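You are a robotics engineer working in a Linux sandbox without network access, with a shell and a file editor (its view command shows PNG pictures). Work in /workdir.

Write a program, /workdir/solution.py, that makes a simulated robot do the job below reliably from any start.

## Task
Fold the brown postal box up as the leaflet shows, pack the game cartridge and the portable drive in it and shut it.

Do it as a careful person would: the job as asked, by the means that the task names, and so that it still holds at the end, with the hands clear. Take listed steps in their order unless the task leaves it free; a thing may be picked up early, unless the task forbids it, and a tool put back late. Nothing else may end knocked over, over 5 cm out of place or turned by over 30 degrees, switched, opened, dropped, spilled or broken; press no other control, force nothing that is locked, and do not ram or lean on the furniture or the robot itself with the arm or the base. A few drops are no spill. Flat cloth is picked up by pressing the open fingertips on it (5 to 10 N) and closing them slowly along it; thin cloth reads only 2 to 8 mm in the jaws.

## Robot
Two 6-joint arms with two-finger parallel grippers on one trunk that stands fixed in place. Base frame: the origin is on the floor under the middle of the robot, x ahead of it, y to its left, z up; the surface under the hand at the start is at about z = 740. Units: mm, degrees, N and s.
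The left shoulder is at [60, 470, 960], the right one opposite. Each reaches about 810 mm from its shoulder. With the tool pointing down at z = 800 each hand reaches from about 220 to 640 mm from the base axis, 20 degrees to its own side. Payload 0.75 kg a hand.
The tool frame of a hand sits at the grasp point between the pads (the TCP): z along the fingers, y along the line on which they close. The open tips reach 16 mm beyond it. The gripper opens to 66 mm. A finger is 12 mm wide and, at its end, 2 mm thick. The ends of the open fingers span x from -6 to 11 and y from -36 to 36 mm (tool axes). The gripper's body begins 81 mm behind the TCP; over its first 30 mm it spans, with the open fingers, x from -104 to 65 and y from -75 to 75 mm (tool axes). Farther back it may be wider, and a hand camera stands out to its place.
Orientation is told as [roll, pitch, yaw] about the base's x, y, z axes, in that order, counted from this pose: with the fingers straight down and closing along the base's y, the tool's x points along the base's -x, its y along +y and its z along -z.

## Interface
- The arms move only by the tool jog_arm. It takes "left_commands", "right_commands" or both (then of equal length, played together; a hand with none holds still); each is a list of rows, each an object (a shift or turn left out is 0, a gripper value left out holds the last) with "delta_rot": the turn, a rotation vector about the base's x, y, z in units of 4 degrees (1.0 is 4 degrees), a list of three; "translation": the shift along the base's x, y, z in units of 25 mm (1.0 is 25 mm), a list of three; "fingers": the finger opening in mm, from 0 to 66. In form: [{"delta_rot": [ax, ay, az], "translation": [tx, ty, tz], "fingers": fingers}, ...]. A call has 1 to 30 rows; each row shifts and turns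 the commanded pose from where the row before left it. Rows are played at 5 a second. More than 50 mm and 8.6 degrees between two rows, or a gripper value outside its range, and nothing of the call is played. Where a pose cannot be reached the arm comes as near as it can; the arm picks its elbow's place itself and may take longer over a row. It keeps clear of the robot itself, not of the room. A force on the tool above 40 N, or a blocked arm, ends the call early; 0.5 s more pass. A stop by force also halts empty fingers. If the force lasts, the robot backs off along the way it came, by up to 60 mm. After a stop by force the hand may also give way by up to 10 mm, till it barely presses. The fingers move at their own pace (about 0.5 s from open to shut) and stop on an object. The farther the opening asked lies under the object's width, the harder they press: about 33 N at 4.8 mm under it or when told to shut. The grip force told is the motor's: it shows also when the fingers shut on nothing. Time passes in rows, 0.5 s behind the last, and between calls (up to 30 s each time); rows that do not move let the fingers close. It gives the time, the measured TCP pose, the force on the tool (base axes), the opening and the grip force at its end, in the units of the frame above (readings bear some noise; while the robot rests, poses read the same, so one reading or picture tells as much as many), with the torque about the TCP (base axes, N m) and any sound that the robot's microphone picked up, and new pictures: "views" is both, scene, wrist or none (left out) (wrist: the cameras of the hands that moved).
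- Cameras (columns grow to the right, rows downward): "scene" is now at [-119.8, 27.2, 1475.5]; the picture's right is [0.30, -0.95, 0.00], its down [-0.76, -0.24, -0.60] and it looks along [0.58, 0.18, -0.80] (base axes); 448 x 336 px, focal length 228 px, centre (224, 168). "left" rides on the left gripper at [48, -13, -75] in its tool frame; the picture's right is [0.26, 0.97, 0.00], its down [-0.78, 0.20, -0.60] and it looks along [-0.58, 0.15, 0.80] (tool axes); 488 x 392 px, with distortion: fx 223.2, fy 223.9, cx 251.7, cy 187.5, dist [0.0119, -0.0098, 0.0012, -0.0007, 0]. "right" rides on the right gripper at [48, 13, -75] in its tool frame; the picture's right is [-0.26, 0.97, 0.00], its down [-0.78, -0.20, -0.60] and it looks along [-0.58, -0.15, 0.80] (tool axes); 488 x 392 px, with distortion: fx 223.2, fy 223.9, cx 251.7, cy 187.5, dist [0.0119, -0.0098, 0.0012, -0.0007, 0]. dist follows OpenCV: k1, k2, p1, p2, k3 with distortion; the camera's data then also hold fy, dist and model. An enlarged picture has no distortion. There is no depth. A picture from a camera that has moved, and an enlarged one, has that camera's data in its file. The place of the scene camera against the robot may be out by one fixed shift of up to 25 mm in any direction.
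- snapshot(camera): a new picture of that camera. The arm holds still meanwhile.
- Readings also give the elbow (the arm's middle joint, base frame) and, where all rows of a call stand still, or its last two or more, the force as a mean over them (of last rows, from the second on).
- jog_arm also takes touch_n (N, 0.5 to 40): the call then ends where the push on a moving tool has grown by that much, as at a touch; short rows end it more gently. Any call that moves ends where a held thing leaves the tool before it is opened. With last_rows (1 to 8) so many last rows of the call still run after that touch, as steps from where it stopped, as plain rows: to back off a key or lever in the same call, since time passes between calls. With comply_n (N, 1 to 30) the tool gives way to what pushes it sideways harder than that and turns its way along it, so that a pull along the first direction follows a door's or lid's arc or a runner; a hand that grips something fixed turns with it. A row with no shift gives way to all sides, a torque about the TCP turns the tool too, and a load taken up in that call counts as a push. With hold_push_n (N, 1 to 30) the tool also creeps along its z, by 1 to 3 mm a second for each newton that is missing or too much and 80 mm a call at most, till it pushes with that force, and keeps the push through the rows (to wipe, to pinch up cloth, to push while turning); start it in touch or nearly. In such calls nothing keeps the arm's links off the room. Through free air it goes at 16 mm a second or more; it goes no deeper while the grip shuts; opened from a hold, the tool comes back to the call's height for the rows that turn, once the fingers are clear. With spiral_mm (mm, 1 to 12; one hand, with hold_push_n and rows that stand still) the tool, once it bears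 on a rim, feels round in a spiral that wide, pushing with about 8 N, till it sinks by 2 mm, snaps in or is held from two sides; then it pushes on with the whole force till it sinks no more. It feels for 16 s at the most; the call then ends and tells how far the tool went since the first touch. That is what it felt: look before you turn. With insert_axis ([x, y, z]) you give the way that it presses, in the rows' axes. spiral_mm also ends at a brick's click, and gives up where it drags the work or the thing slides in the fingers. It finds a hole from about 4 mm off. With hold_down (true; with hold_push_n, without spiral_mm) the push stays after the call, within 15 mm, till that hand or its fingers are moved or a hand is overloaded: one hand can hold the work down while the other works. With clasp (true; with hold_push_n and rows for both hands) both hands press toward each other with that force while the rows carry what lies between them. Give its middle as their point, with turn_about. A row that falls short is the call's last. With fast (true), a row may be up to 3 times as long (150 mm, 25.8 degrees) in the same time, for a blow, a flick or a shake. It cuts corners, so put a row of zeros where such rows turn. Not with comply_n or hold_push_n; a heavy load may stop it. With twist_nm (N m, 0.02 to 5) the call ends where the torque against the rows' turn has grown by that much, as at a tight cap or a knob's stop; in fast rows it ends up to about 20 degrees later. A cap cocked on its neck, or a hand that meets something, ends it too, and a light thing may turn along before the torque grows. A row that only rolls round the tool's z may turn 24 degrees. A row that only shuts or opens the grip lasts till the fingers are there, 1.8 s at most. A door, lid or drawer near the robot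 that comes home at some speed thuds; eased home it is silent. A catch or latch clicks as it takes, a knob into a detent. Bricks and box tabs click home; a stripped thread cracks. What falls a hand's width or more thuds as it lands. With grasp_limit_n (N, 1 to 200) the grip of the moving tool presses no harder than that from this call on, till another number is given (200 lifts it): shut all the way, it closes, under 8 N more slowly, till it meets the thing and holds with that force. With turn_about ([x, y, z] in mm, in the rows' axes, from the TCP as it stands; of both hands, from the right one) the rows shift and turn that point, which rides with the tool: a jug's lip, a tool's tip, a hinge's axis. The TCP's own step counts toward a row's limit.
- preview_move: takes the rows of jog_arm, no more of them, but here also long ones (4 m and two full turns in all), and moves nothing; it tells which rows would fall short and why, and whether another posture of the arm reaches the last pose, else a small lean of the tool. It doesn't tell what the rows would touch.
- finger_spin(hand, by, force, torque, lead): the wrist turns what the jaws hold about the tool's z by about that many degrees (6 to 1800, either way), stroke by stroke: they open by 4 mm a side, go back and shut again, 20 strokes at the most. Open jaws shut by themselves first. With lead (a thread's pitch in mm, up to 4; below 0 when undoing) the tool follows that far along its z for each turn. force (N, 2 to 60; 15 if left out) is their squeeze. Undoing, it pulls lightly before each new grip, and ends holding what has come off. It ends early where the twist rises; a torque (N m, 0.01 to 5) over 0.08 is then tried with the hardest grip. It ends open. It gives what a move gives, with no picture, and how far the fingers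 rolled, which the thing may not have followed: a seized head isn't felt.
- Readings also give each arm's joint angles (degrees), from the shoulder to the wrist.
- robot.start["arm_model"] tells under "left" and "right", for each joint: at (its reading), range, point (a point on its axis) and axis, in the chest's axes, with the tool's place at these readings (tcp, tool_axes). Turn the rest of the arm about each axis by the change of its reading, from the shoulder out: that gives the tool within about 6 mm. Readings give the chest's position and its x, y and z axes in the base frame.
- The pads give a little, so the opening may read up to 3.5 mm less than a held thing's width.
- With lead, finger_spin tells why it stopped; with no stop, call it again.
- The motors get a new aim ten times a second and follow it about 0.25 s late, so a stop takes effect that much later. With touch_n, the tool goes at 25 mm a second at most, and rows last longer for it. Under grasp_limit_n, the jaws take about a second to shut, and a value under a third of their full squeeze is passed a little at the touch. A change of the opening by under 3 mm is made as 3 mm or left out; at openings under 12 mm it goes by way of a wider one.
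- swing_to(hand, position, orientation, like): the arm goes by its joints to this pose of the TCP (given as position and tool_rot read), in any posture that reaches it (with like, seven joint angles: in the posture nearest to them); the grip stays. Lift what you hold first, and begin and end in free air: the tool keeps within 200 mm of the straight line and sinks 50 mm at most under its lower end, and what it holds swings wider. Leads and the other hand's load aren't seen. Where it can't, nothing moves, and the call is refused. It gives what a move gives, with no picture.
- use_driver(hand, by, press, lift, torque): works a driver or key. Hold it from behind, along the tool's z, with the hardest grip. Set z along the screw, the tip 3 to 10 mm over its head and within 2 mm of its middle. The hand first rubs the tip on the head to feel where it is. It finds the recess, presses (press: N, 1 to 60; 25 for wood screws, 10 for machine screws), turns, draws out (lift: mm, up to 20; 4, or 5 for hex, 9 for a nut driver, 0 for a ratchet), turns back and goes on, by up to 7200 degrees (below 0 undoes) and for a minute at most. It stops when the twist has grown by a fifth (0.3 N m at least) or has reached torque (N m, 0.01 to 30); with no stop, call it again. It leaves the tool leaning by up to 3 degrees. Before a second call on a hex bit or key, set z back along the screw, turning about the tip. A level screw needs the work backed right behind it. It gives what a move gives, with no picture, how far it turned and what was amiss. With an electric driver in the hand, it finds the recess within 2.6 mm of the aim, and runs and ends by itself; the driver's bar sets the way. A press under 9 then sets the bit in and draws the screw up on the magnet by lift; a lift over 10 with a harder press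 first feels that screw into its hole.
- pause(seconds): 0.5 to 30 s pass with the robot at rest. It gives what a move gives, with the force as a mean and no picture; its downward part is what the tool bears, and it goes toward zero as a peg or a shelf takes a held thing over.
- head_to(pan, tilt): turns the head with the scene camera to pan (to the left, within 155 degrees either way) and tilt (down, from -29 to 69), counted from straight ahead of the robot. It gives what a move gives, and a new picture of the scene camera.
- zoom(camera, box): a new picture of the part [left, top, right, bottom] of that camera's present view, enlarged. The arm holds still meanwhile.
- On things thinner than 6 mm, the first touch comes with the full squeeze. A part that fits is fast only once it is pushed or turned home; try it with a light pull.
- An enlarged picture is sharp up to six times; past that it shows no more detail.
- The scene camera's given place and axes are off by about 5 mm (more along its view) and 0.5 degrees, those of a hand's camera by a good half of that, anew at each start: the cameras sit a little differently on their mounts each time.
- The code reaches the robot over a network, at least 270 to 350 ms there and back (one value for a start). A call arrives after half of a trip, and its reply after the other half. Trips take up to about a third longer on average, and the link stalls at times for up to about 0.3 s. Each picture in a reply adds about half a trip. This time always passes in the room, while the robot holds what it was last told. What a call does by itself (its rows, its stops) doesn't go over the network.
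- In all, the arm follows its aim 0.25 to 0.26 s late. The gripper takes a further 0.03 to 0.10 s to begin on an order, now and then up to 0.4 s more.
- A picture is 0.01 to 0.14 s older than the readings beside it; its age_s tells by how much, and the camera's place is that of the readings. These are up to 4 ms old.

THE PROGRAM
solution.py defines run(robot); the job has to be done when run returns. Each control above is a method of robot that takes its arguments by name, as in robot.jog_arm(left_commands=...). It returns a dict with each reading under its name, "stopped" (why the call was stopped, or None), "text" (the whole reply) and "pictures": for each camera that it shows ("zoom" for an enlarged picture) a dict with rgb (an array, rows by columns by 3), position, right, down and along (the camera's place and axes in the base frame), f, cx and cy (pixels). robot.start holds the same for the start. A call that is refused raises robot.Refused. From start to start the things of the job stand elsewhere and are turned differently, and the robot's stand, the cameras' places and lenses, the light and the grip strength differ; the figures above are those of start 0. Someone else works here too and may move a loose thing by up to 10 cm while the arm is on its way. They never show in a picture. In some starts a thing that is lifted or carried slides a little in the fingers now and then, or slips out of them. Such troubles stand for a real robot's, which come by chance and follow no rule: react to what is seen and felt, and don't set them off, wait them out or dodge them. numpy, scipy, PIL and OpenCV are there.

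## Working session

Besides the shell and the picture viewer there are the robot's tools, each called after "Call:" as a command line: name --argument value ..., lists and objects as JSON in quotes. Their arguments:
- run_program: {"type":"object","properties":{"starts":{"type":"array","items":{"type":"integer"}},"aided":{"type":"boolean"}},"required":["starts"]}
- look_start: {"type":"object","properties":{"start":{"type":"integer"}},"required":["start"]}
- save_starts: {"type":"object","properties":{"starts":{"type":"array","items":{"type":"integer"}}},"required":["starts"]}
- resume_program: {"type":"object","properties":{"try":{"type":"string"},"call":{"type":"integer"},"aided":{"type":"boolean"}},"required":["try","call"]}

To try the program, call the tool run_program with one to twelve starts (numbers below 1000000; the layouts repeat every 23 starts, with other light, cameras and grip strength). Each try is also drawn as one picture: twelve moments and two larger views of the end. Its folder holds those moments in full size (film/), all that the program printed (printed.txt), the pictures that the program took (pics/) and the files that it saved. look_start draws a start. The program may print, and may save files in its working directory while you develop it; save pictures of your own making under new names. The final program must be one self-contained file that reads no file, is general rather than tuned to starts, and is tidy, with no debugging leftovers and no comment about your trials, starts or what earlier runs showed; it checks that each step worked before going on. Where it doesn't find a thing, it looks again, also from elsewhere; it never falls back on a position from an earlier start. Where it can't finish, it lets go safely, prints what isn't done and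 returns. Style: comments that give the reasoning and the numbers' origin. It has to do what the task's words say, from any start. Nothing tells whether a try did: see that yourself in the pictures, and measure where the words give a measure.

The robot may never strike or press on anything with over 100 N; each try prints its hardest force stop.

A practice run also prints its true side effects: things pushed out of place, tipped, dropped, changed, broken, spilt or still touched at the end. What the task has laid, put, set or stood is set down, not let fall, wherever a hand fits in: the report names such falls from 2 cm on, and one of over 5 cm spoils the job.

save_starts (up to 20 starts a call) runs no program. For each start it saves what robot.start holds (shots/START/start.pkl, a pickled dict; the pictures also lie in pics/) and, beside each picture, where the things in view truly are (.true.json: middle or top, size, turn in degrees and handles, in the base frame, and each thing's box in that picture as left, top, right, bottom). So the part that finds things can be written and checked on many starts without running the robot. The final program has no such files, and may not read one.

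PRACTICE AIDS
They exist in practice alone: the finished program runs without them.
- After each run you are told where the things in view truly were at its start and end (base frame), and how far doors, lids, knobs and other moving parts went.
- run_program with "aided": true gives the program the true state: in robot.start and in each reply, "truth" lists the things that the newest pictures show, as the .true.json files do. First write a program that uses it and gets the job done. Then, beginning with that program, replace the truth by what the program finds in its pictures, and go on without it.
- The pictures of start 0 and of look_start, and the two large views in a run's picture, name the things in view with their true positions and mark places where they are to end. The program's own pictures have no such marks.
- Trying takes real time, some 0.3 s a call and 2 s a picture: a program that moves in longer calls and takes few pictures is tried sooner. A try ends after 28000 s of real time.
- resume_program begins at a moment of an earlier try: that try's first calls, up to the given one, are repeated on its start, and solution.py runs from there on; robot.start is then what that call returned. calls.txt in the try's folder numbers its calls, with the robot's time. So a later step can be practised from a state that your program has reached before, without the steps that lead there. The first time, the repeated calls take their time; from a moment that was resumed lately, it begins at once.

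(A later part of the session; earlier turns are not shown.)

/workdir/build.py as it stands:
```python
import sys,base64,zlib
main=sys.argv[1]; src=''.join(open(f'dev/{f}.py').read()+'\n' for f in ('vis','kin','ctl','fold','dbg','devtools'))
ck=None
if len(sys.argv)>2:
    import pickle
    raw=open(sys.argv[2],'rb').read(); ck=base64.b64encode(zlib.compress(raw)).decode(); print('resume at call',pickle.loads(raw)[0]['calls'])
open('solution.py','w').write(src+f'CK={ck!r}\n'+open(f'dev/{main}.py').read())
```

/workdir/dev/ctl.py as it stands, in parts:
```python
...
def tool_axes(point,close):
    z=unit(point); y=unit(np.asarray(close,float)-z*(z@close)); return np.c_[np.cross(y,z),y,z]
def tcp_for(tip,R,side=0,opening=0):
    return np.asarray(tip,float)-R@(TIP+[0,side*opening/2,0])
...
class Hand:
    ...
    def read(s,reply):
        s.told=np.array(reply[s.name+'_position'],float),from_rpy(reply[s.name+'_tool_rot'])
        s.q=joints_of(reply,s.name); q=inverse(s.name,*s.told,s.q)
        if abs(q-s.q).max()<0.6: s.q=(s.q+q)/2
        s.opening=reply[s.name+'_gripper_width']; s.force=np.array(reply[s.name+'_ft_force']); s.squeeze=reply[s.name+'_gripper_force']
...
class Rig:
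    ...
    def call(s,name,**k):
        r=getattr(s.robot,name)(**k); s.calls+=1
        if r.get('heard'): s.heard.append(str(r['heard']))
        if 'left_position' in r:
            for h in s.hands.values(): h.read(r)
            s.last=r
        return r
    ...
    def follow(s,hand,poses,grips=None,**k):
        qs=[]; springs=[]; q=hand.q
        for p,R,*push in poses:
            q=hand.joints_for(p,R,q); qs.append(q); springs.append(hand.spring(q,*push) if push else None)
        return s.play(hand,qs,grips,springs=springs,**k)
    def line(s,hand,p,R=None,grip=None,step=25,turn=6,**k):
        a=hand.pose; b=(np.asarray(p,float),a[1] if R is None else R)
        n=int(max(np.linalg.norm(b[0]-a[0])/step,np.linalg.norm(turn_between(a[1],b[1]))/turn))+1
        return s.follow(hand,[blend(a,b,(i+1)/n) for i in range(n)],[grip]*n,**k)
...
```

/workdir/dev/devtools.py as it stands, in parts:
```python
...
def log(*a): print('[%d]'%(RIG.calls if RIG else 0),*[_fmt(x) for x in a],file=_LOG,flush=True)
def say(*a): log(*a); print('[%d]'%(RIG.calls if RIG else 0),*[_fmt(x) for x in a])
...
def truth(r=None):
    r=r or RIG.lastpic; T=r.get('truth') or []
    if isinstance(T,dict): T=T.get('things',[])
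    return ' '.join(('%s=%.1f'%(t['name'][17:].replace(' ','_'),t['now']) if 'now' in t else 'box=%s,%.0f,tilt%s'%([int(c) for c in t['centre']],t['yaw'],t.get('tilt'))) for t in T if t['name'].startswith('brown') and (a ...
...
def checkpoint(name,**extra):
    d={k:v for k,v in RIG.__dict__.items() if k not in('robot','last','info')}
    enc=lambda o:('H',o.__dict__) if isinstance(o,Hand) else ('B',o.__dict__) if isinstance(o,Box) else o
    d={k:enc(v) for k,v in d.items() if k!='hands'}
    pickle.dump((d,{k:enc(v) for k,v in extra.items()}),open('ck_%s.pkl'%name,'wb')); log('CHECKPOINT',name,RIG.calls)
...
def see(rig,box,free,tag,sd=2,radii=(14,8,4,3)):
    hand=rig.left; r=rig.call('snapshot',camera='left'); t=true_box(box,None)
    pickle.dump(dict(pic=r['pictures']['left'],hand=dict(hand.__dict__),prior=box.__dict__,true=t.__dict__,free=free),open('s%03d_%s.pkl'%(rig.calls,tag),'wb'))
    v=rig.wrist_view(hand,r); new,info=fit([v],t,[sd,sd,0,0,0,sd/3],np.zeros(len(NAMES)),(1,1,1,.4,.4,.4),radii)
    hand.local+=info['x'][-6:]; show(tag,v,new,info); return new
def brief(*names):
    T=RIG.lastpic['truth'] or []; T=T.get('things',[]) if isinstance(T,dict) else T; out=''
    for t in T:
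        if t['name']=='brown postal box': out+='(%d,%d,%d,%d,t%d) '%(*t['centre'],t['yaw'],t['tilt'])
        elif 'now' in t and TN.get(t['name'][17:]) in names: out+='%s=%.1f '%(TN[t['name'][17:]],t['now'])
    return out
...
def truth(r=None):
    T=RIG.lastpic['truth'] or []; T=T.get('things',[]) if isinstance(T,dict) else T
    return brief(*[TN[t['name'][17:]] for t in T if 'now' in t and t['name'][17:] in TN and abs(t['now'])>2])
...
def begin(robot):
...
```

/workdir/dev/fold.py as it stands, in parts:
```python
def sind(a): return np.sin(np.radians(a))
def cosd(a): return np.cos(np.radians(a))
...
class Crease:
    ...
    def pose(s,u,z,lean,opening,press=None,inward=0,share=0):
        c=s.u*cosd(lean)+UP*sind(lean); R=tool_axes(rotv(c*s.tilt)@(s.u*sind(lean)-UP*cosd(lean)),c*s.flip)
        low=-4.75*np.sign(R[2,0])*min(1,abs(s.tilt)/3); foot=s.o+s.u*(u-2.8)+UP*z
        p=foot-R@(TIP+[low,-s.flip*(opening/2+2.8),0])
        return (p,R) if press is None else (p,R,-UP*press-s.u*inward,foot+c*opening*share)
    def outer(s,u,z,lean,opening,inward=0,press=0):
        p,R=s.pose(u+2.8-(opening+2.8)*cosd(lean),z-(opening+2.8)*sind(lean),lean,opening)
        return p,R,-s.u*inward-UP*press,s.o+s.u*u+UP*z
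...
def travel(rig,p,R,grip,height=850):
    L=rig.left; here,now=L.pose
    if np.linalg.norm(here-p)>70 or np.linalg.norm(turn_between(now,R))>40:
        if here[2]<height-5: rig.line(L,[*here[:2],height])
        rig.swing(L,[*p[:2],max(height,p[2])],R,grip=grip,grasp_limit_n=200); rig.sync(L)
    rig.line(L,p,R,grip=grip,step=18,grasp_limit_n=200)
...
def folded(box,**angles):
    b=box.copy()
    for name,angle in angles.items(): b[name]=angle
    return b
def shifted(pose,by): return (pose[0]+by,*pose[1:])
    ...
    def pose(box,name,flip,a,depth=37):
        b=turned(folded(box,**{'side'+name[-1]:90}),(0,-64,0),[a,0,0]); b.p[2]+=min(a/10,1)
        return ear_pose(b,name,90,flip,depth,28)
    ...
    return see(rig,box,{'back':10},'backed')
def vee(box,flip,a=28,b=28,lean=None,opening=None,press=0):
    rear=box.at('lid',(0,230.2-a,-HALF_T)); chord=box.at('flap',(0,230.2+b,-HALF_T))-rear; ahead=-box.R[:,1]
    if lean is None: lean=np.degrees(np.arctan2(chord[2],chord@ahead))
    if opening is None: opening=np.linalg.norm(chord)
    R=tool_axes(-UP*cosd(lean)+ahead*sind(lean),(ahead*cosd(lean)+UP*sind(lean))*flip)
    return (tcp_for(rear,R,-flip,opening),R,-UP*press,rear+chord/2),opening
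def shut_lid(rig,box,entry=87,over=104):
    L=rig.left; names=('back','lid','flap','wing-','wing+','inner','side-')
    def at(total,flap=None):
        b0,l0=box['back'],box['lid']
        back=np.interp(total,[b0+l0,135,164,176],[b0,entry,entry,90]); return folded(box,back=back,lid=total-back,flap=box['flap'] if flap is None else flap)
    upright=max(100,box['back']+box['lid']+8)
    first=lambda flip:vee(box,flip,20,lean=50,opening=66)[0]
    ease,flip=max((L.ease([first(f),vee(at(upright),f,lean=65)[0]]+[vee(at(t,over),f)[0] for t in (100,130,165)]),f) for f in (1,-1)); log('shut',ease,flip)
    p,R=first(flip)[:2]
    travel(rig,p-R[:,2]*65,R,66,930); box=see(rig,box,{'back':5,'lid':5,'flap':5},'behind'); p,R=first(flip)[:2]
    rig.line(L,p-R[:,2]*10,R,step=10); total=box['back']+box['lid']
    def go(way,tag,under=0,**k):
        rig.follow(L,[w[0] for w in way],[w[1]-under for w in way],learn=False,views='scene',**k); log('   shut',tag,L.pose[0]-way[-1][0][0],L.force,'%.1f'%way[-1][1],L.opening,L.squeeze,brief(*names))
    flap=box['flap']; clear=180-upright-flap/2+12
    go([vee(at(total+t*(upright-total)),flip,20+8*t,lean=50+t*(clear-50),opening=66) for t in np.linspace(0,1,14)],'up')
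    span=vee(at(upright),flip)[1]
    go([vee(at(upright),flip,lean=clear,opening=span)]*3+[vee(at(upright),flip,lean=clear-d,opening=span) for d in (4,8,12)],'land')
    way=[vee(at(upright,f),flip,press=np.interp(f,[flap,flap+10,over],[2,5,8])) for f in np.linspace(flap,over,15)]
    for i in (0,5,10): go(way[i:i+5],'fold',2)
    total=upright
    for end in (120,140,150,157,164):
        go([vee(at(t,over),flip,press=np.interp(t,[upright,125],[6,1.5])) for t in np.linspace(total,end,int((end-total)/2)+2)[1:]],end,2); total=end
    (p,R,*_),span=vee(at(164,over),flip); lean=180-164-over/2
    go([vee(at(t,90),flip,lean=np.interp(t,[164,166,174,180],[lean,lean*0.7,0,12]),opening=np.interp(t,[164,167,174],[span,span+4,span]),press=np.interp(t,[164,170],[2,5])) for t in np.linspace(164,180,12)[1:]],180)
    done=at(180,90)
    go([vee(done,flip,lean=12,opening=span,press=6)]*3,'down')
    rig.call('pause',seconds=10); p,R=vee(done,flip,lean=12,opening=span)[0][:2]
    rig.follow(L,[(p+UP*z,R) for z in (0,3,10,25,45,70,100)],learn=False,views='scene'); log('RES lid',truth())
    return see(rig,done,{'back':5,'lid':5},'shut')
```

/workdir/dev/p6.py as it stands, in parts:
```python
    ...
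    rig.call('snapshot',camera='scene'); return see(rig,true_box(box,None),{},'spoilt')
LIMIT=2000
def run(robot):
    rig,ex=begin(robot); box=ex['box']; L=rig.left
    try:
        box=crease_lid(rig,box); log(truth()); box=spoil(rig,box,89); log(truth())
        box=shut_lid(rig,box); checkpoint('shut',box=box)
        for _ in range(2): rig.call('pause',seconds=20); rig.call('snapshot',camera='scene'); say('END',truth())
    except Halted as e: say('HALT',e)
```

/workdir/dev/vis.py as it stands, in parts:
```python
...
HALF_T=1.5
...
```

```bash
cd /workdir; cat runs/073*/log.txt | cut -c1-260
```

```text
[353] lid 16.57 -1
[353] TEXT left joints allow a turn about the tool's z of: [100.0, -240.0] ['stopped', 'text', 'time', "left joints allow a turn about the tool's z of", 'head pan, tilt', 'truth', 'pictures']
[357] TEXT taken ['stopped', 'text', 'taken', 'truth', 'pictures']
[358] see lid 335 0.74 [414.4 253.5] -4.7 | T (415,254,741,-5,t0) flap=91.1 wing+=90.8 wing-=92.7 back=36.9 back ear+=89.8 back ear-=89.0 side+=89.5 side-=89.4 top=88.9 inner=90.2 front=89.4 
[361]   held 48.20
[362]   up 38.00 [-9.   5.4 -1.1] (404,212,743,-5,t1) flap=105.3 lid=4.7 wing+=90.8 wing-=92.7 back=70.8 back ear+=89.8 back ear-=89.0 side+=89.5 side-=89.4 top=88.9 inner=90.2 front=89.4 
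[363]   over 38.30 [-10.1  12.7  21.4] (412,200,741,-3,t0) flap=92.8 lid=63.6 wing+=90.5 wing-=92.5 top=88.9 back=58.8 back ear+=92.1 inner=90.2 back ear-=92.0 side+=89.5 front=89.4 side-=89.4 
[367] see creased 370 0.62 [413.9 237.5] -3.9 | T (414,238,741,-4,t0) flap=81.7 lid=31.4 wing+=87.6 wing-=91.8 back=42.3 back ear+=92.2 back ear-=92.5 side+=89.5 side-=89.3 top=88.9 inner=90.2 front=89.4 
[367] (414,238,741,-4,t0) flap=81.7 lid=31.4 wing+=87.6 wing-=91.8 back=42.3 back ear+=92.2 back ear-=92.5 side+=89.5 side-=89.3 top=88.9 inner=90.2 front=89.4 
[367] shut 40.98 -1
[371] see behind 129 0.77 [414.3 237.9] -3.8 | T (414,238,741,-4,t0) flap=81.7 lid=31.4 wing-=91.8 wing+=87.6 back=42.3 back ear-=92.5 side-=89.3 top=88.9 front=89.4 
[374] (416,235,741,-4,t0) flap=78.5 lid=73.9 front=89.3 wing-=91.7 wing+=87.6 side-=89.3 back=88.6 back ear-=92.5 
[375]   spoil (416,235,741,-4,t0) flap=69.9 lid=77.1 front=89.4 wing-=91.7 wing+=87.6 side-=89.3 back=90.4 back ear-=92.5 
[376]   spoil (416,235,741,-4,t0) flap=63.8 lid=79.3 front=89.4 wing-=91.7 wing+=87.6 side-=89.3 back=90.6 back ear-=92.5 
[377]   spoil (416,235,741,-4,t0) flap=56.4 lid=81.4 front=89.4 wing-=91.7 wing+=87.6 side-=89.3 back=90.6 back ear-=92.5 
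[378]   spoil (416,235,741,-4,t0) flap=46.8 lid=83.3 front=89.4 wing-=91.7 wing+=87.7 side-=89.3 back=90.6 back ear-=92.5 
[379]   spoil (416,235,741,-4,t0) flap=35.4 lid=85.1 wing-=91.7 wing+=87.7 side-=89.3 back=90.6 back ear-=92.5 
[382] see spoilt 33 1.00 [415.4 234.5] -4.0 | T (415,235,741,-4,t0) flap=64.5 lid=48.2 wing-=91.7 wing+=87.7 back=51.1 back ear-=89.0 back ear+=88.5 side-=89.3 side+=89.5 top=88.9 front=89.4 
[382] (415,235,741,-4,t0) flap=64.5 lid=48.2 wing-=91.7 wing+=87.7 back=51.1 back ear-=89.0 back ear+=88.5 side-=89.3 side+=89.5 top=88.9 front=89.4 
[382] shut 21.72 -1
[386] see behind 148 0.89 [414.3 235. ] -3.9 | T (415,235,741,-4,t0) flap=64.5 lid=48.2 wing+=87.7 wing-=91.7 back=51.1 back ear+=88.5 back ear-=89.0 side+=89.5 side-=89.3 top=88.9 front=89.4 
[388]    shut up [ 0.2  0.5 -1.8] [-1.2  1.1  2.7] 66.0 66.10 0.00 (415,235,741,-4,t0) flap=64.5 lid=50.2 wing+=87.7 wing-=91.7 back=57.5 side-=89.3 
[389]    shut land [ 1.7 -0.8 -0.3] [ 0.2  1.1 -6.2] 49.0 49.00 0.00 (415,235,741,-4,t0) flap=64.5 lid=51.3 wing-=91.7 back=57.2 side-=89.3 
[390]    shut fold [-2.8  6.2 -8.3] [ 1.2  0.5 -4.3] 46.0 43.20 0.80 (415,235,741,-4,t0) flap=89.6 lid=56.1 wing-=91.7 back=52.1 side-=89.3 
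[391]    shut fold [-3.2  7.5 -8.6] [ 0.9  0.6 -4.4] 41.8 40.30 0.10 (415,235,741,-4,t0) flap=98.7 lid=60.3 wing-=91.7 back=48.6 side-=89.3 
[392]    shut fold [-3.2  6.8 -7.9] [-0.8  0.5 -1.7] 36.8 34.60 0.10 (415,235,741,-4,t0) flap=105.6 lid=64.4 wing-=91.7 back=45.3 side-=89.3 
[393]    shut 120 [-0.8  3.  -1.3] [-8.5  4.5 -0.9] 36.8 34.60 0.40 (416,232,741,-4,t0) flap=94.6 lid=62.8 wing-=91.7 back=59.2 side-=89.3 
[394]    shut 140 [6.3 4.4 8.8] [-0.2  4.4 12.8] 36.8 35.50 3.40 (421,199,741,-3,t0) flap=120.9 lid=62.1 wing-=90.5 back=61.9 side-=89.3 
[395]    shut 150 [ 7.8 10.2 20. ] [-12.9  16.5  25.7] 36.8 36.40 9.90 (421,198,741,-3,t0) flap=123.9 lid=61.6 wing-=89.2 back=63.7 side-=89.1 
[395] TEXT stops so far: 1, the hardest at 40 N ['stopped', 'text', 'time', "left joints allow a turn about the tool's z of", 'head pan, tilt', 'stops so far', 'stopped in row 4 (left hand)', 'truth', 'pictures']
[396] HALT stopped in row 4 (left hand): the force on the tool passed its limit at 40 N (the readings are from after the stop); the commanded pose is now the measured one
```

View /workdir/runs/073_start6/film.png

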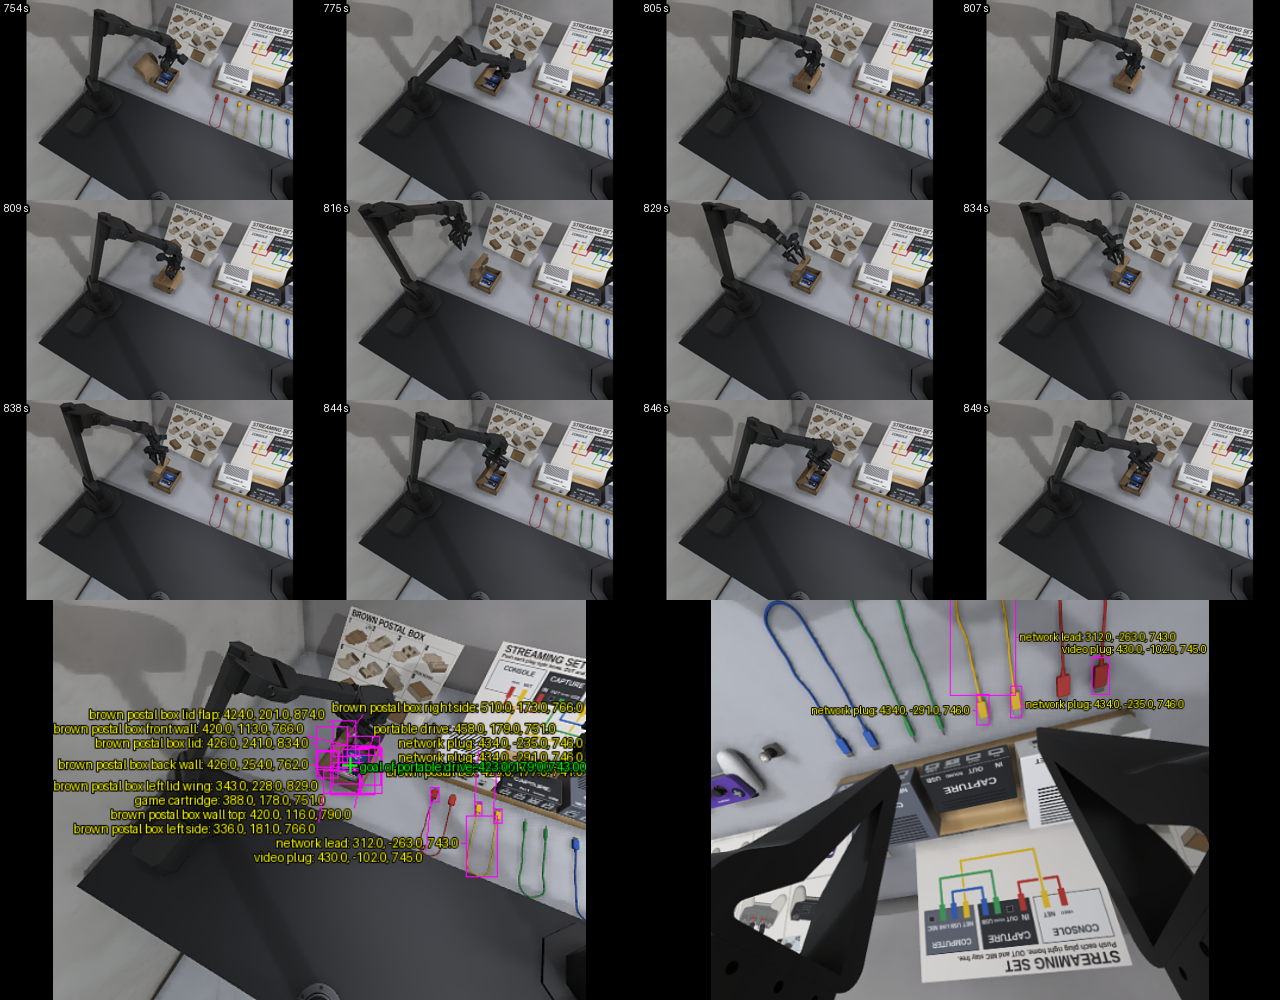

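```bash
cd /workdir; python3 - <<'E'
import numpy as np
W=np.array([(82.1,117.8),(90.0,120.0),(97.9,125.4),(105.8,134.2),(113.7,146.4),(121.7,162.6),(121.7,208.4)])
s=np.linspace(0,6,200); d=np.interp(s,range(7),W[:,0])-82.1; a=np.interp(s,range(7),W[:,1])-112.1
for b in range(45,92,5):
    for l in np.arange(30,100,.5):
        t=np.radians(b+l); h=48.1*np.array([-np.cos(np.radians(b)),np.sin(np.radians(b))])
        P=h+np.outer(a,[-np.cos(t),np.sin(t)])+np.outer(d,[np.sin(t),np.cos(t)])
        if ((P[:,0]<4.8)&(P[:,1]<46.1)).any(): break
    print(b,l)
E
python3 - <<'E'
s=open('/workdir/dev/fold.py').read()
i=s.index('def shut_lid(')
s=s[:i]+'''def shut_lid(rig,box,entry=88,over=104,upright=150):
    L=rig.left; names=('back','lid','flap','wing-','wing+','inner','side-')
    def at(total,flap=None):
        b0,l0=box['back'],box['lid']
        back=np.interp(total,[b0+l0,upright-5,164,176],[b0,entry,entry,90]); return folded(box,back=back,lid=total-back,flap=box['flap'] if flap is None else flap)
    first=lambda flip:vee(box,flip,20,lean=50,opening=66)[0]
    ease,flip=max((L.ease([first(f)]+[vee(at(t,over),f)[0] for t in (130,165)]),f) for f in (1,-1)); log('shut',ease,flip)
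    p,R=first(flip)[:2]
    travel(rig,p-R[:,2]*65,R,66,930); box=see(rig,box,{'back':5,'lid':5,'flap':5},'behind'); p,R=first(flip)[:2]
    rig.line(L,p-R[:,2]*10,R,step=10); total=box['back']+box['lid']
    def go(way,tag,under=0,**k):
        rig.follow(L,[w[0] for w in way],[w[1]-under for w in way],learn=False,views='scene',**k); log('   shut',tag,L.pose[0]-way[-1][0][0],L.force,'%.1f'%way[-1][1],L.opening,L.squeeze,brief(*names))
    flap=box['flap']; clear=180-upright-flap/2+12
    way=[vee(at(total+t*(upright-total)),flip,20+8*t,lean=50+t*(clear-50),opening=66) for t in np.linspace(0,1,24)]
    for i in (0,8,16): go(way[i:i+8],'up')
    span=vee(at(upright),flip)[1]
    go([vee(at(upright),flip,lean=clear,opening=span)]*3+[vee(at(upright),flip,lean=clear-d,opening=span) for d in (4,8,12)],'land')
    way=[vee(at(upright,f),flip) for f in np.linspace(flap,over,15)]
    for i in (0,5,10): go(way[i:i+5],'fold',2)
    total=upright
    for end in (157,164):
        go([vee(at(t,over),flip) for t in np.linspace(total,end,int((end-total)/2)+2)[1:]],end,2); total=end
    (p,R,*_),span=vee(at(164,over),flip); lean=180-164-over/2
    way=[vee(at(t,90),flip,lean=np.interp(t,[164,166,174,180],[lean,lean*0.7,0,12]),opening=np.interp(t,[164,167,174],[span,span+4,span]),press=np.interp(t,[164,170],[1,4])) for t in np.linspace(164,180,13)[1:]]
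    for i in (0,3,6,9): go(way[i:i+3],'in')
    done=at(180,90)
    go([vee(done,flip,lean=12,opening=span,press=5)]*3,'down')
    rig.call('pause',seconds=10); p,R=vee(done,flip,lean=12,opening=span)[0][:2]
    rig.follow(L,[(p+UP*z,R) for z in (0,3,10,25,45,70,100)],learn=False,views='scene'); log('RES lid',truth())
    return see(rig,done,{'back':5,'lid':5},'shut')
'''
open('/workdir/dev/fold.py','w').write(s)
E
python3 build.py p6 runs/067_start6/ck_packed.pkl
```

```text
45 30.0
50 30.0
55 30.0
60 52.0
65 57.5
70 58.0
75 57.5
80 59.0
85 69.5
90 99.5
resume at call 353
```

Call:
resume_program --try "runs/067_start6" --call 353 --aided true

```text
start 6: the program ran to its end; ended at 918 s after 58 calls; force stops 0; side effects: none; picture: runs/074_start6/film.png
truly, at the start (base frame, mm): brown postal box middle [483.0, 377.0, 741.0], turned -54.0 degrees; game cartridge middle [324.0, -25.0, 748.0], turned 44.0 degrees; brown postal box inside top [485.0, 378.0, 743.0], turned -54.0 degrees; portable drive middle [462.0, 58.0, 748.0], turned -158.0 degrees; left lock ring middle [439.0, -820.0, 774.0], turned -90.0 degrees; new stick module middle [439.0, -820.0, 775.0], turned -89.0 degrees; gamepad faceplate middle [445.0, -840.0, 776.0], turned -90.0 degrees; modular gamepad shell middle [428.0, -840.0, 761.0], turned -90.0 degrees; network plug middle [434.0, -291.0, 746.0], turned -90.0 degrees; brown postal box left front ear middle [346.0, 414.0, 741.0], turned to -0.0 degrees (shut 90.0, open 0.0); right lock ring middle [439.0, -860.0, 774.0], turned -90.0 degrees; brown postal box left side middle [419.0, 466.0, 741.0], turned to -0.0 degrees (shut 90.0, open 0.0); right stick module middle [439.0, -860.0, 775.0], turned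 -91.0 degrees; brown postal box front wall middle [412.0, 325.0, 741.0], turned to -0.0 degrees (shut 90.0, open 0.0); brown postal box left back ear middle [490.0, 518.0, 741.0], turned to 0.0 degrees (shut 90.0, open 0.0); brown postal box wall top middle [389.0, 309.0, 741.0], turned to -0.0 degrees (shut 90.0, open 0.0)
truly, at the end (base frame, mm): brown postal box middle [415.0, 93.0, 741.0], turned -3.0 degrees; game cartridge middle [383.0, 112.0, 751.0], turned -94.0 degrees; brown postal box inside top [415.0, 95.0, 743.0], turned -3.0 degrees; portable drive middle [452.0, 112.0, 751.0], turned -94.0 degrees; brown postal box lid flap middle [420.0, 186.0, 904.0], turned to 65.6 degrees (shut 90.0, open 0.0); brown postal box lid middle [421.0, 196.0, 835.0], turned to 36.8 degrees (shut 90.0, open 0.0); brown postal box left lid wing middle [338.0, 184.0, 840.0], turned to 89.2 degrees (shut 90.0, open 0.0); brown postal box right lid wing middle [503.0, 174.0, 840.0], turned to 86.5 degrees (shut 90.0, open 0.0); brown postal box back wall middle [419.0, 174.0, 759.0], turned to 47.1 degrees (shut 90.0, open 0.0); brown postal box right back ear middle [478.0, 152.0, 766.0], turned to 86.4 degrees (shut 90.0, open 0.0); brown postal box left side middle [328.0, 99.0, 766.0], turned to 89.4 degrees (shut 90.0, open 0.0); brown postal box wall top middle [411.0, 33.0, 790.0], turned to 88.9 degrees (shut 90.0, open 0.0); brown postal box right side middle [501.0, 88.0, 766.0], turned to 89.5 degrees (shut 90.0, open 0.0); brown postal box inner wall middle [411.0, 36.0, 766.0], turned to 90.3 degrees (shut 90.0, open 0.0); brown postal box front wall middle [411.0, 29.0, 766.0], turned to 89.4 degrees (shut 90.0, open 0.0); network lead middle [312.0, -263.0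, 743.0]
truly, parts that move: brown postal box left front ear turns from 90 (shut) to 0 (open) degrees: -0 at the start, -0 to -0 on the way, -0 at the end; brown postal box left side turns from 90 (shut) to 0 (open) degrees: -0 at the start, -0 to 89.4 on the way, 89.4 at the end; brown postal box front wall turns from 90 (shut) to 0 (open) degrees: -0 at the start, -0 to 89.4 on the way, 89.4 at the end; brown postal box left back ear turns from 90 (shut) to 0 (open) degrees: 0 at the start, 0 to 107.9 on the way, 88.6 at the end; brown postal box wall top turns from 90 (shut) to 0 (open) degrees: -0 at the start, -0 to 88.9 on the way, 88.9 at the end; brown postal box right side turns from 90 (shut) to 0 (open) degrees: 89.5 at the start, 89.5 to 89.5 on the way, 89.5 at the end; brown postal box right front ear turns from 90 (shut) to 0 (open) degrees: 89.6 at the start, 89.6 to 89.6 on the way, 89.6 at the end; brown postal box inner wall turns from 90 (shut) to 0 (open) degrees: 90.2 at the start, 90.2 to 90.3 on the way, 90.3 at the end
[409] END (415,93,741,-3,t0) flap=65.6 lid=36.8 wing-=89.2 wing+=86.5 back=47.1 back ear+=86.4 side-=89.4 top=88.9 side+=89.5 inner=90.3 front=89.4 
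[411] END (415,93,741,-3,t0) flap=65.6 lid=36.8 wing-=89.2 wing+=86.5 back=47.1 back ear+=86.4 side-=89.4 top=88.9 side+=89.5 inner=90.3 front=89.4
```

```bash
cd /workdir; cat runs/074*/log.txt | cut -c1-220 | tail -24
```

```text
[382] shut 21.82 -1
[386] see behind 147 0.93 [412.9 234.6] -4.1 | T (413,235,741,-4,t0) flap=65.2 lid=48.2 wing+=88.6 wing-=92.0 back=51.2 back ear+=88.8 back ear-=88.6 side+=89.5 side-=89.3 top=88.9 front=89.4 
[388]    shut up [-0.3  0.4 -0.2] [ 0.5  1.1 -5. ] 66.0 66.10 0.00 (413,235,741,-4,t0) flap=65.2 lid=53.3 wing-=92.0 back=62.3 side-=89.3 
[389]    shut up [4.4 2.9 3.8] [-7.2  6.6  6.5] 66.0 66.10 0.10 (415,220,741,-4,t0) flap=65.3 lid=58.8 wing-=91.9 back=67.1 side-=89.3 
[390]    shut up [ 9.6  5.5 16.8] [-7.9 11.3 20.8] 66.0 66.10 0.10 (418,198,741,-3,t0) flap=65.3 lid=58.8 wing-=91.2 back=69.3 side-=89.3 
[391]    shut land [ 9.4  3.7 16.9] [-6.3  9.7 20.8] 48.8 53.60 14.50 (418,196,741,-3,t0) flap=90.2 lid=58.8 wing-=90.6 back=67.9 side-=89.3 
[392]    slipped on 5
[393]    shut fold [10.1  2.9 13.3] [ 4.7  0.4 12.1] 45.9 43.00 4.50 (418,187,741,-4,t0) flap=118.7 lid=58.8 wing-=90.3 back=67.8 side-=89.4 
[394]    shut fold [ 9.8  0.8 13.1] [-6.5  8.2  5.4] 41.7 40.00 3.00 (418,187,741,-4,t0) flap=124.0 lid=58.6 wing-=90.1 back=68.8 side-=89.4 
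[395]    slipped on 3
[396]    slipped on 3
[397]    shut fold [4.6 0.3 9. ] [-1.6  4.5  5. ] 36.8 34.60 6.00 (415,181,741,-4,t0) flap=132.4 lid=58.3 wing-=89.8 back=67.7 side-=89.4 
[398]    shut 157 [ 7.4  0.7 18. ] [-6.1  8.4 11.8] 36.8 34.40 6.30 (417,177,741,-3,t0) flap=128.9 lid=58.8 wing-=89.6 back=68.2 side-=89.4 
[399]    shut 164 [ 9.3  4.  25. ] [-8.9 12.3 21.7] 36.8 33.50 25.10 (417,177,741,-3,t0) flap=120.5 lid=58.5 wing-=89.3 back=69.6 side-=89.4 
[400]    shut in [ 3.6 -4.  11.3] [ 1.5 -1.1  3.7] 40.3 40.70 0.40 (417,123,741,-2,t0) lid=57.2 flap=83.3 back=48.9 wing-=89.2 side-=89.4 
[401]    shut in [ 1.1 -0.7  2.4] [ 7.1 -5.2  0.7] 38.0 38.30 1.60 (417,113,741,-2,t0) lid=59.3 back=40.1 flap=84.2 wing-=89.2 side-=89.4 
[402]    shut in [1.2 1.1 3. ] [ 8.3 -5.  -0.6] 36.8 35.60 1.00 (415,102,741,-3,t0) lid=55.1 back=32.7 flap=87.0 wing-=89.2 side-=89.4 
[403]    shut in [2.1 1.6 3.5] [ 8.3 -5.1 -2.1] 36.8 35.60 0.30 (414,96,741,-4,t0) lid=52.8 back=27.1 flap=90.1 wing-=89.2 side-=89.4 
[404]    shut down [1.9 1.3 3.4] [ 7.3 -3.9 -0.7] 36.8 35.60 0.80 (414,95,741,-4,t0) lid=52.5 back=27.3 flap=90.3 wing-=89.2 side-=89.4 
[406] RES lid (415,93,741,-3,t0) flap=61.9 lid=35.9 wing-=89.2 wing+=86.5 back=47.4 back ear+=86.4 side-=89.4 side+=89.5 top=88.9 
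[407] see shut 209 0.72 [415.   92.7] -3.2 | T (415,93,741,-3,t0) flap=61.2 lid=35.9 wing-=89.2 wing+=86.5 back=47.4 back ear+=86.4 side-=89.4 side+=89.5 top=88.9 inner=90.3 front=89.4 
[407] CHECKPOINT shut 407
[409] END (415,93,741,-3,t0) flap=65.6 lid=36.8 wing-=89.2 wing+=86.5 back=47.1 back ear+=86.4 side-=89.4 top=88.9 side+=89.5 inner=90.3 front=89.4 
[411] END (415,93,741,-3,t0) flap=65.6 lid=36.8 wing-=89.2 wing+=86.5 back=47.1 back ear+=86.4 side-=89.4 top=88.9 side+=89.5 inner=90.3 front=89.4 
```

```bash
cd /workdir; python3 - <<'E'
s=open('/workdir/dev/fold.py').read()
i=s.index('def vee(')
s=s[:i]+'''def vee(box,flip,a=28,b=28,lean=None,opening=None,press=0,on='lid'):
    rear=box.at('lid',(0,230.2-a,-HALF_T)); front=box.at('flap',(0,230.2+b,-HALF_T)); chord=front-rear; ahead=-box.R[:,1]
    if lean is None: lean=np.degrees(np.arctan2(chord[2],chord@ahead))
    if opening is None: opening=min(np.linalg.norm(chord),66)
    R=tool_axes(-UP*cosd(lean)+ahead*sind(lean),(ahead*cosd(lean)+UP*sind(lean))*flip)
    p=tcp_for(rear,R,-flip,opening) if on=='lid' else tcp_for(front,R,flip,opening)
    return (p,R,-UP*press,rear+chord/2),opening
def between(knots,n):
    k=np.array(knots,float); t=k[:,0]+k[:,1]; return np.array([np.interp(np.linspace(t[0],t[-1],n),t,c) for c in k.T]).T
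def shut_lid(rig,box,over=104):
    L=rig.left; names=('back','lid','flap','wing-','wing+','inner','side-'); a,b=38,24
    def lifting(box,flip):
        b0,l0,f0=box['back'],box['lid'],box['flap']; rest=min(b0,50)
        knots=[(b0,l0,f0)]+[k for k in ((rest+7,15,f0+3),(rest+12,30,f0+5)) if k[1]>l0+4]+[(68,42,f0+7)]
        (_,R,*_),span=vee(folded(box,back=68,lid=42,flap=f0+7),flip,a,b); last=np.degrees(np.arcsin(flip*R[2,1]))
        return [vee(folded(box,back=x,lid=y,flap=z),flip,a,b,lean,span,on='flap') for (x,y,z),lean in zip(between(knots,24),np.linspace(15,last,24))],last
    ease,flip=max((L.ease([w[0] for w in lifting(box,f)[0][::7]]+[vee(folded(box,back=88,lid=l,flap=over),f)[0] for l in (50,77)]),f) for f in (1,-1)); log('shut',ease,flip)
    behind=lambda d,z:shifted(lifting(box,flip)[0][0][0][:2],box.R[:,1]*d+UP*z)
    travel(rig,*behind(20,35),52,930); box=see(rig,box,{'back':5,'lid':5,'flap':5},'behind'); way,lean=lifting(box,flip)
    rig.line(L,*behind(10,0),step=10)
    def go(way,tag,under=0,**k):
        rig.follow(L,[w[0] for w in way],[w[1]-under for w in way],learn=False,views='scene',**k); log('   shut',tag,L.pose[0]-way[-1][0][0],L.force,'%.1f'%way[-1][1],L.opening,L.squeeze,brief(*names))
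    for i in (0,6,12,18): go(way[i:i+6],'lift')
    flap=box['flap']; span=way[-1][1]; clear=180-152-flap*0.4+14
    way=[vee(folded(box,back=x,lid=y),flip,a,b,z,span) for x,y,z in between([(68,42,lean),(93,43,(lean+clear)/2+6),(92,60,clear)],19)[1:]]
    for i in (0,6,9,12,15): go(way[i:i+(6 if i==0 else 3)],'up')
    box.p=box.p-box.R[:,1]*2.5; at=lambda total,f:folded(box,back=np.interp(total,[164,176],[88,90]),lid=total-np.interp(total,[164,176],[88,90]),flap=f)
    way=[vee(at(152,flap),flip,a,b+4,clear-d) for d in (0,0,5,10)]+[vee(at(152,flap),flip,a,b+4)]
    go(way,'land')
    way=[vee(at(152,f),flip,np.interp(f,[flap,over],[a,30]),28) for f in np.linspace(flap,over,15)]
    for i in (0,5,10): go(way[i:i+5],'fold',1)
    total=152
    for end in (158,164):
        go([vee(at(t,over),flip,30) for t in np.linspace(total,end,int((end-total)/2)+2)[1:]],end,1); total=end
    (p,R,*_),span=vee(at(164,over),flip,30); lean=180-164-over/2
    way=[vee(at(t,90),flip,30,lean=np.interp(t,[164,166,174,180],[lean,lean*0.7,0,12]),opening=np.interp(t,[164,167,174],[span,span+4,span+8]),press=np.interp(t,[164,170],[1,3])) for t in np.linspace(164,180,13)[1:]]
    for i in (0,3,6,9): go(way[i:i+3],'in')
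    done=at(180,90); span+=8
    go([vee(done,flip,30,lean=12,opening=span,press=4)]*3,'down')
    rig.call('pause',seconds=10); p,R=vee(done,flip,30,lean=12,opening=span)[0][:2]
    rig.follow(L,[(p+UP*z,R) for z in (0,3,10,25,45,70,100)],learn=False,views='scene'); log('RES lid',truth())
    return see(rig,done,{'back':5,'lid':5},'shut')
'''
open('/workdir/dev/fold.py','w').write(s)
open('/workdir/dev/p7.py','w').write('''LIMIT=2000
def run(robot):
    rig,ex=begin(robot); box=ex['box']; L=rig.left
    try:
        box=shut_lid(rig,box); checkpoint('shut',box=box)
        rig.call('pause',seconds=10); rig.call('snapshot',camera='scene'); say('END',truth())
    except Halted as e: say('HALT',e)
''')
E
python3 build.py p7 runs/067_start6/ck_packed.pkl
```

```text
resume at call 353
```

Call:
resume_program --try "runs/067_start6" --call 353 --aided true

```text
start 6: the program ran to its end; ended at 828 s after 31 calls; force stops 0; side effects: parcel lid is still touched; picture: runs/075_start6/film.png
truly, at the start (base frame, mm): brown postal box middle [483.0, 377.0, 741.0], turned -54.0 degrees; game cartridge middle [324.0, -25.0, 748.0], turned 44.0 degrees; brown postal box inside top [485.0, 378.0, 743.0], turned -54.0 degrees; portable drive middle [462.0, 58.0, 748.0], turned -158.0 degrees; left lock ring middle [439.0, -820.0, 774.0], turned -90.0 degrees; new stick module middle [439.0, -820.0, 775.0], turned -89.0 degrees; gamepad faceplate middle [445.0, -840.0, 776.0], turned -90.0 degrees; modular gamepad shell middle [428.0, -840.0, 761.0], turned -90.0 degrees; network plug middle [434.0, -291.0, 746.0], turned -90.0 degrees; brown postal box left front ear middle [346.0, 414.0, 741.0], turned to -0.0 degrees (shut 90.0, open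 0.0); right lock ring middle [439.0, -860.0, 774.0], turned -90.0 degrees; brown postal box left side middle [419.0, 466.0, 741.0], turned to -0.0 degrees (shut 90.0, open 0.0); right stick module middle [439.0, -860.0, 775.0], turned -91.0 degrees; brown postal box front wall middle [412.0, 325.0, 741.0], turned to -0.0 degrees (shut 90.0, open 0.0); brown postal box left back ear middle [490.0, 518.0, 741.0], turned to 0.0 degrees (shut 90.0, open 0.0); brown postal box wall top middle [389.0, 309.0, 741.0], turned to -0.0 degrees (shut 90.0, open 0.0)
truly, at the end (base frame, mm): brown postal box middle [402.0, 114.0, 741.0], turned -5.0 degrees; game cartridge middle [369.0, 120.0, 751.0], turned -95.0 degrees; brown postal box inside top [402.0, 115.0, 743.0], turned -5.0 degrees; portable drive middle [437.0, 118.0, 751.0], turned -96.0 degrees; brown postal box lid flap middle [410.0, 206.0, 899.0], turned to 91.7 degrees (shut 90.0, open 0.0); brown postal box lid middle [411.0, 216.0, 838.0], turned to 26.5 degrees (shut 90.0, open 0.0); brown postal box right lid wing middle [491.0, 192.0, 844.0], turned to 90.7 degrees (shut 90.0, open 0.0); brown postal box left lid wing middle [329.0, 206.0, 844.0], turned to 92.7 degrees (shut 90.0, open 0.0); brown postal box back wall middle [409.0, 192.0, 761.0], turned to 53.6 degrees (shut 90.0, open 0.0); brown postal box right back ear middle [467.0, 169.0, 766.0], turned to 89.8 degrees (shut 90.0, open 0.0); brown postal box left back ear middle [348.0, 180.0, 766.0], turned to 89.3 degrees (shut 90.0, open 0.0); brown postal box right side middle [488.0, 106.0, 766.0], turned to 89.5 degrees (shut 90.0, open 0.0); brown postal box left side middle [316.0, 121.0, 766.0], turned to 89.3 degrees (shut 90.0, open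 0.0); brown postal box wall top middle [396.0, 53.0, 790.0], turned to 88.9 degrees (shut 90.0, open 0.0); brown postal box inner wall middle [397.0, 57.0, 766.0], turned to 90.2 degrees (shut 90.0, open 0.0); brown postal box front wall middle [396.0, 50.0, 766.0], turned to 89.4 degrees (shut 90.0, open 0.0)
truly, parts that move: brown postal box left front ear turns from 90 (shut) to 0 (open) degrees: -0 at the start, -0 to -0 on the way, -0 at the end; brown postal box left side turns from 90 (shut) to 0 (open) degrees: -0 at the start, -0 to 89.4 on the way, 89.3 at the end; brown postal box front wall turns from 90 (shut) to 0 (open) degrees: -0 at the start, -0 to 89.4 on the way, 89.4 at the end; brown postal box left back ear turns from 90 (shut) to 0 (open) degrees: 0 at the start, 0 to 89.3 on the way, 89.3 at the end; brown postal box wall top turns from 90 (shut) to 0 (open) degrees: -0 at the start, -0 to 88.9 on the way, 88.9 at the end; brown postal box right side turns from 90 (shut) to 0 (open) degrees: 89.5 at the start, 89.5 to 89.5 on the way, 89.5 at the end; brown postal box right front ear turns from 90 (shut) to 0 (open) degrees: 89.6 at the start, 89.6 to 89.6 on the way, 89.6 at the end; brown postal box inner wall turns from 90 (shut) to 0 (open) degrees: 90.2 at the start, 90.2 to 90.2 on the way, 90.2 at the end
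[384] END (402,114,741,-5,t0) flap=91.7 lid=26.5 wing+=90.7 wing-=92.7 back=53.6 back ear+=89.8 back ear-=89.3 side+=89.5 side-=89.3 top=88.9 inner=90.2 front=89.4
```

```bash
cd /workdir; cat runs/075*/log.txt | cut -c1-220 | tail -32
```

```text
[353] shut 24.86 -1
[353] TEXT left joints allow a turn about the tool's z of: [100.0, -240.0] ['stopped', 'text', 'time', "left joints allow a turn about the tool's z of", 'head pan, tilt', 'truth', 'pictures']
[357] TEXT taken ['stopped', 'text', 'taken', 'truth', 'pictures']
[358] see behind 269 0.57 [414.9 253.6] -4.8 | T (415,254,741,-5,t0) flap=91.1 wing+=90.8 wing-=92.7 back=36.9 back ear+=89.8 back ear-=89.0 side+=89.5 side-=89.4 top=88.9 inner=90.2 
[360]    shut lift [1.5 1.  0. ] [ 0.5  2.4 -5.3] 44.2 44.10 0.10 (415,253,741,-4,t0) flap=95.4 lid=1.4 wing+=90.8 wing-=92.7 back=47.8 side-=89.4 inner=90.2 
[361]    shut lift [-0.   0.4  0.8] [ 9.3  2.7 -2.2] 44.2 44.10 0.00 (415,253,741,-4,t0) flap=102.3 lid=3.7 wing+=90.8 wing-=92.7 back=59.7 side-=89.4 inner=90.2 
[362]    shut lift [ 0.2  1.1 -0.9] [2.4 0.8 2.9] 44.2 41.00 1.70 (412,232,745,-4,t3) flap=102.2 lid=2.0 wing+=90.8 wing-=92.7 back=61.1 side-=89.4 inner=90.2 
[363]    shut lift [-0.7  1.4  0.7] [2.1 1.5 3.9] 44.2 44.30 0.30 (406,190,741,-5,t0) flap=93.0 lid=3.7 wing+=90.8 wing-=92.7 back=62.8 side-=89.3 inner=90.2 
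[364]    shut up [0.7 0.8 0.2] [-8.6  4.3  0.4] 44.2 44.30 0.30 (405,163,741,-5,t0) flap=91.7 lid=3.4 wing+=90.7 wing-=92.7 back=62.7 side-=89.3 inner=90.2 
[365]    shut up [1.  0.9 0.3] [-8.   4.5  1.3] 44.2 44.30 0.30 (405,162,741,-5,t0) flap=91.7 lid=3.7 wing+=90.7 wing-=92.7 back=67.0 side-=89.3 inner=90.2 
[366]    shut up [1.2 0.1 0.8] [-8.7  4.4  0.6] 44.2 44.30 0.50 (404,146,741,-5,t0) lid=3.4 flap=91.7 wing+=90.7 wing-=92.7 back=64.1 side-=89.3 inner=90.2 
[367]    shut up [0.3 0.7 0.7] [-8.5  5.3  0.9] 44.2 44.30 0.50 (404,145,741,-5,t0) lid=3.5 flap=91.7 wing+=90.7 wing-=92.7 back=65.1 side-=89.3 inner=90.2 
[368]    shut up [0.3 1.2 0.4] [-8.1  7.4  0.7] 44.2 44.30 0.10 (404,145,741,-5,t0) lid=4.8 flap=91.7 back=68.4 wing-=92.7 side-=89.3 inner=90.2 
[369]    shut land [1.3 1.4 3.3] [-6.7  6.1  2.4] 48.9 49.50 0.20 (404,144,741,-5,t0) lid=7.2 flap=91.6 back=72.5 wing-=92.7 side-=89.3 inner=90.2 
[370]    shut fold [2.2 1.8 3.8] [-5.6  6.4  6.9] 45.7 46.10 2.30 (404,144,741,-5,t0) lid=7.1 flap=91.5 back=74.4 wing-=92.7 side-=89.3 inner=90.2 
[371]    shut fold [2.2 0.8 4.6] [-8.1  8.2  6.7] 41.8 41.00 1.30 (404,144,741,-5,t0) lid=9.2 flap=91.5 back=76.1 wing-=92.7 side-=89.3 inner=90.2 
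[372]    shut fold [0.7 0.5 0.3] [-7.1  8.5  1.5] 38.1 38.20 0.50 (404,144,741,-5,t0) lid=9.3 flap=99.3 back=79.6 wing-=92.7 side-=89.3 inner=90.2 
[373]    shut 158 [ 0.3 -1.8  1.5] [-8.8  8.4  4.2] 38.1 38.30 0.80 (404,144,741,-5,t0) lid=9.8 back=85.7 flap=116.8 wing-=92.7 side-=89.3 inner=90.2 
[374]    shut 164 [ 0.8 -3.9  4.4] [-6.4  7.8  5.8] 38.1 38.50 1.00 (404,144,741,-5,t0) lid=41.4 back=67.9 flap=110.2 wing-=92.7 side-=89.3 inner=90.2 
[375]    shut in [-0.8  0.  -0.1] [ 7.4 -7.   2.1] 42.7 42.10 1.80 (403,144,741,-5,t0) lid=49.6 back=54.1 flap=99.8 wing-=92.7 side-=89.3 inner=90.2 
[376]    shut in [0.9 2.  0.6] [ 6.4 -5.5  3.1] 45.0 45.50 1.20 (404,133,741,-5,t0) lid=48.6 back=44.1 flap=99.6 wing-=92.7 side-=89.3 inner=90.2 
[377]    shut in [0.8 3.1 0.2] [ 7.1 -4.3  1.5] 46.1 45.40 1.20 (404,122,741,-5,t0) lid=47.2 back=35.4 flap=99.2 wing-=92.7 side-=89.3 inner=90.2 
[378]    shut in [ 1.6  4.1 -0.7] [ 7.7 -2.9  1.2] 46.1 45.20 0.60 (402,115,741,-5,t0) lid=47.1 back=27.3 flap=99.7 wing-=92.7 side-=89.3 inner=90.2 
[379]    shut down [ 1.8  4.4 -0.9] [ 4.  -1.1 -0.1] 46.1 45.20 0.00 (402,115,741,-5,t0) lid=46.8 back=27.2 flap=99.7 wing-=92.7 side-=89.3 inner=90.2 
[381] RES lid (402,114,741,-5,t0) flap=91.7 lid=26.5 wing+=90.7 wing-=92.7 back=53.1 back ear+=89.8 back ear-=89.3 side+=89.5 side-=89.3 top=88.9 inner=90.2 front=89.4 
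[382] see shut 208 0.91 [402.5 112.6] -5.1 | T (402,114,741,-5,t0) flap=91.7 lid=26.5 wing+=90.7 wing-=92.7 back=53.1 back ear+=89.8 back ear-=89.3 side+=89.5 side-=89.3 top=88.9 inner=90.2 front=89.4 
[382] CHECKPOINT shut 382
[384] END (402,114,741,-5,t0) flap=91.7 lid=26.5 wing+=90.7 wing-=92.7 back=53.6 back ear+=89.8 back ear-=89.3 side+=89.5 side-=89.3 top=88.9 inner=90.2 front=89.4 
```

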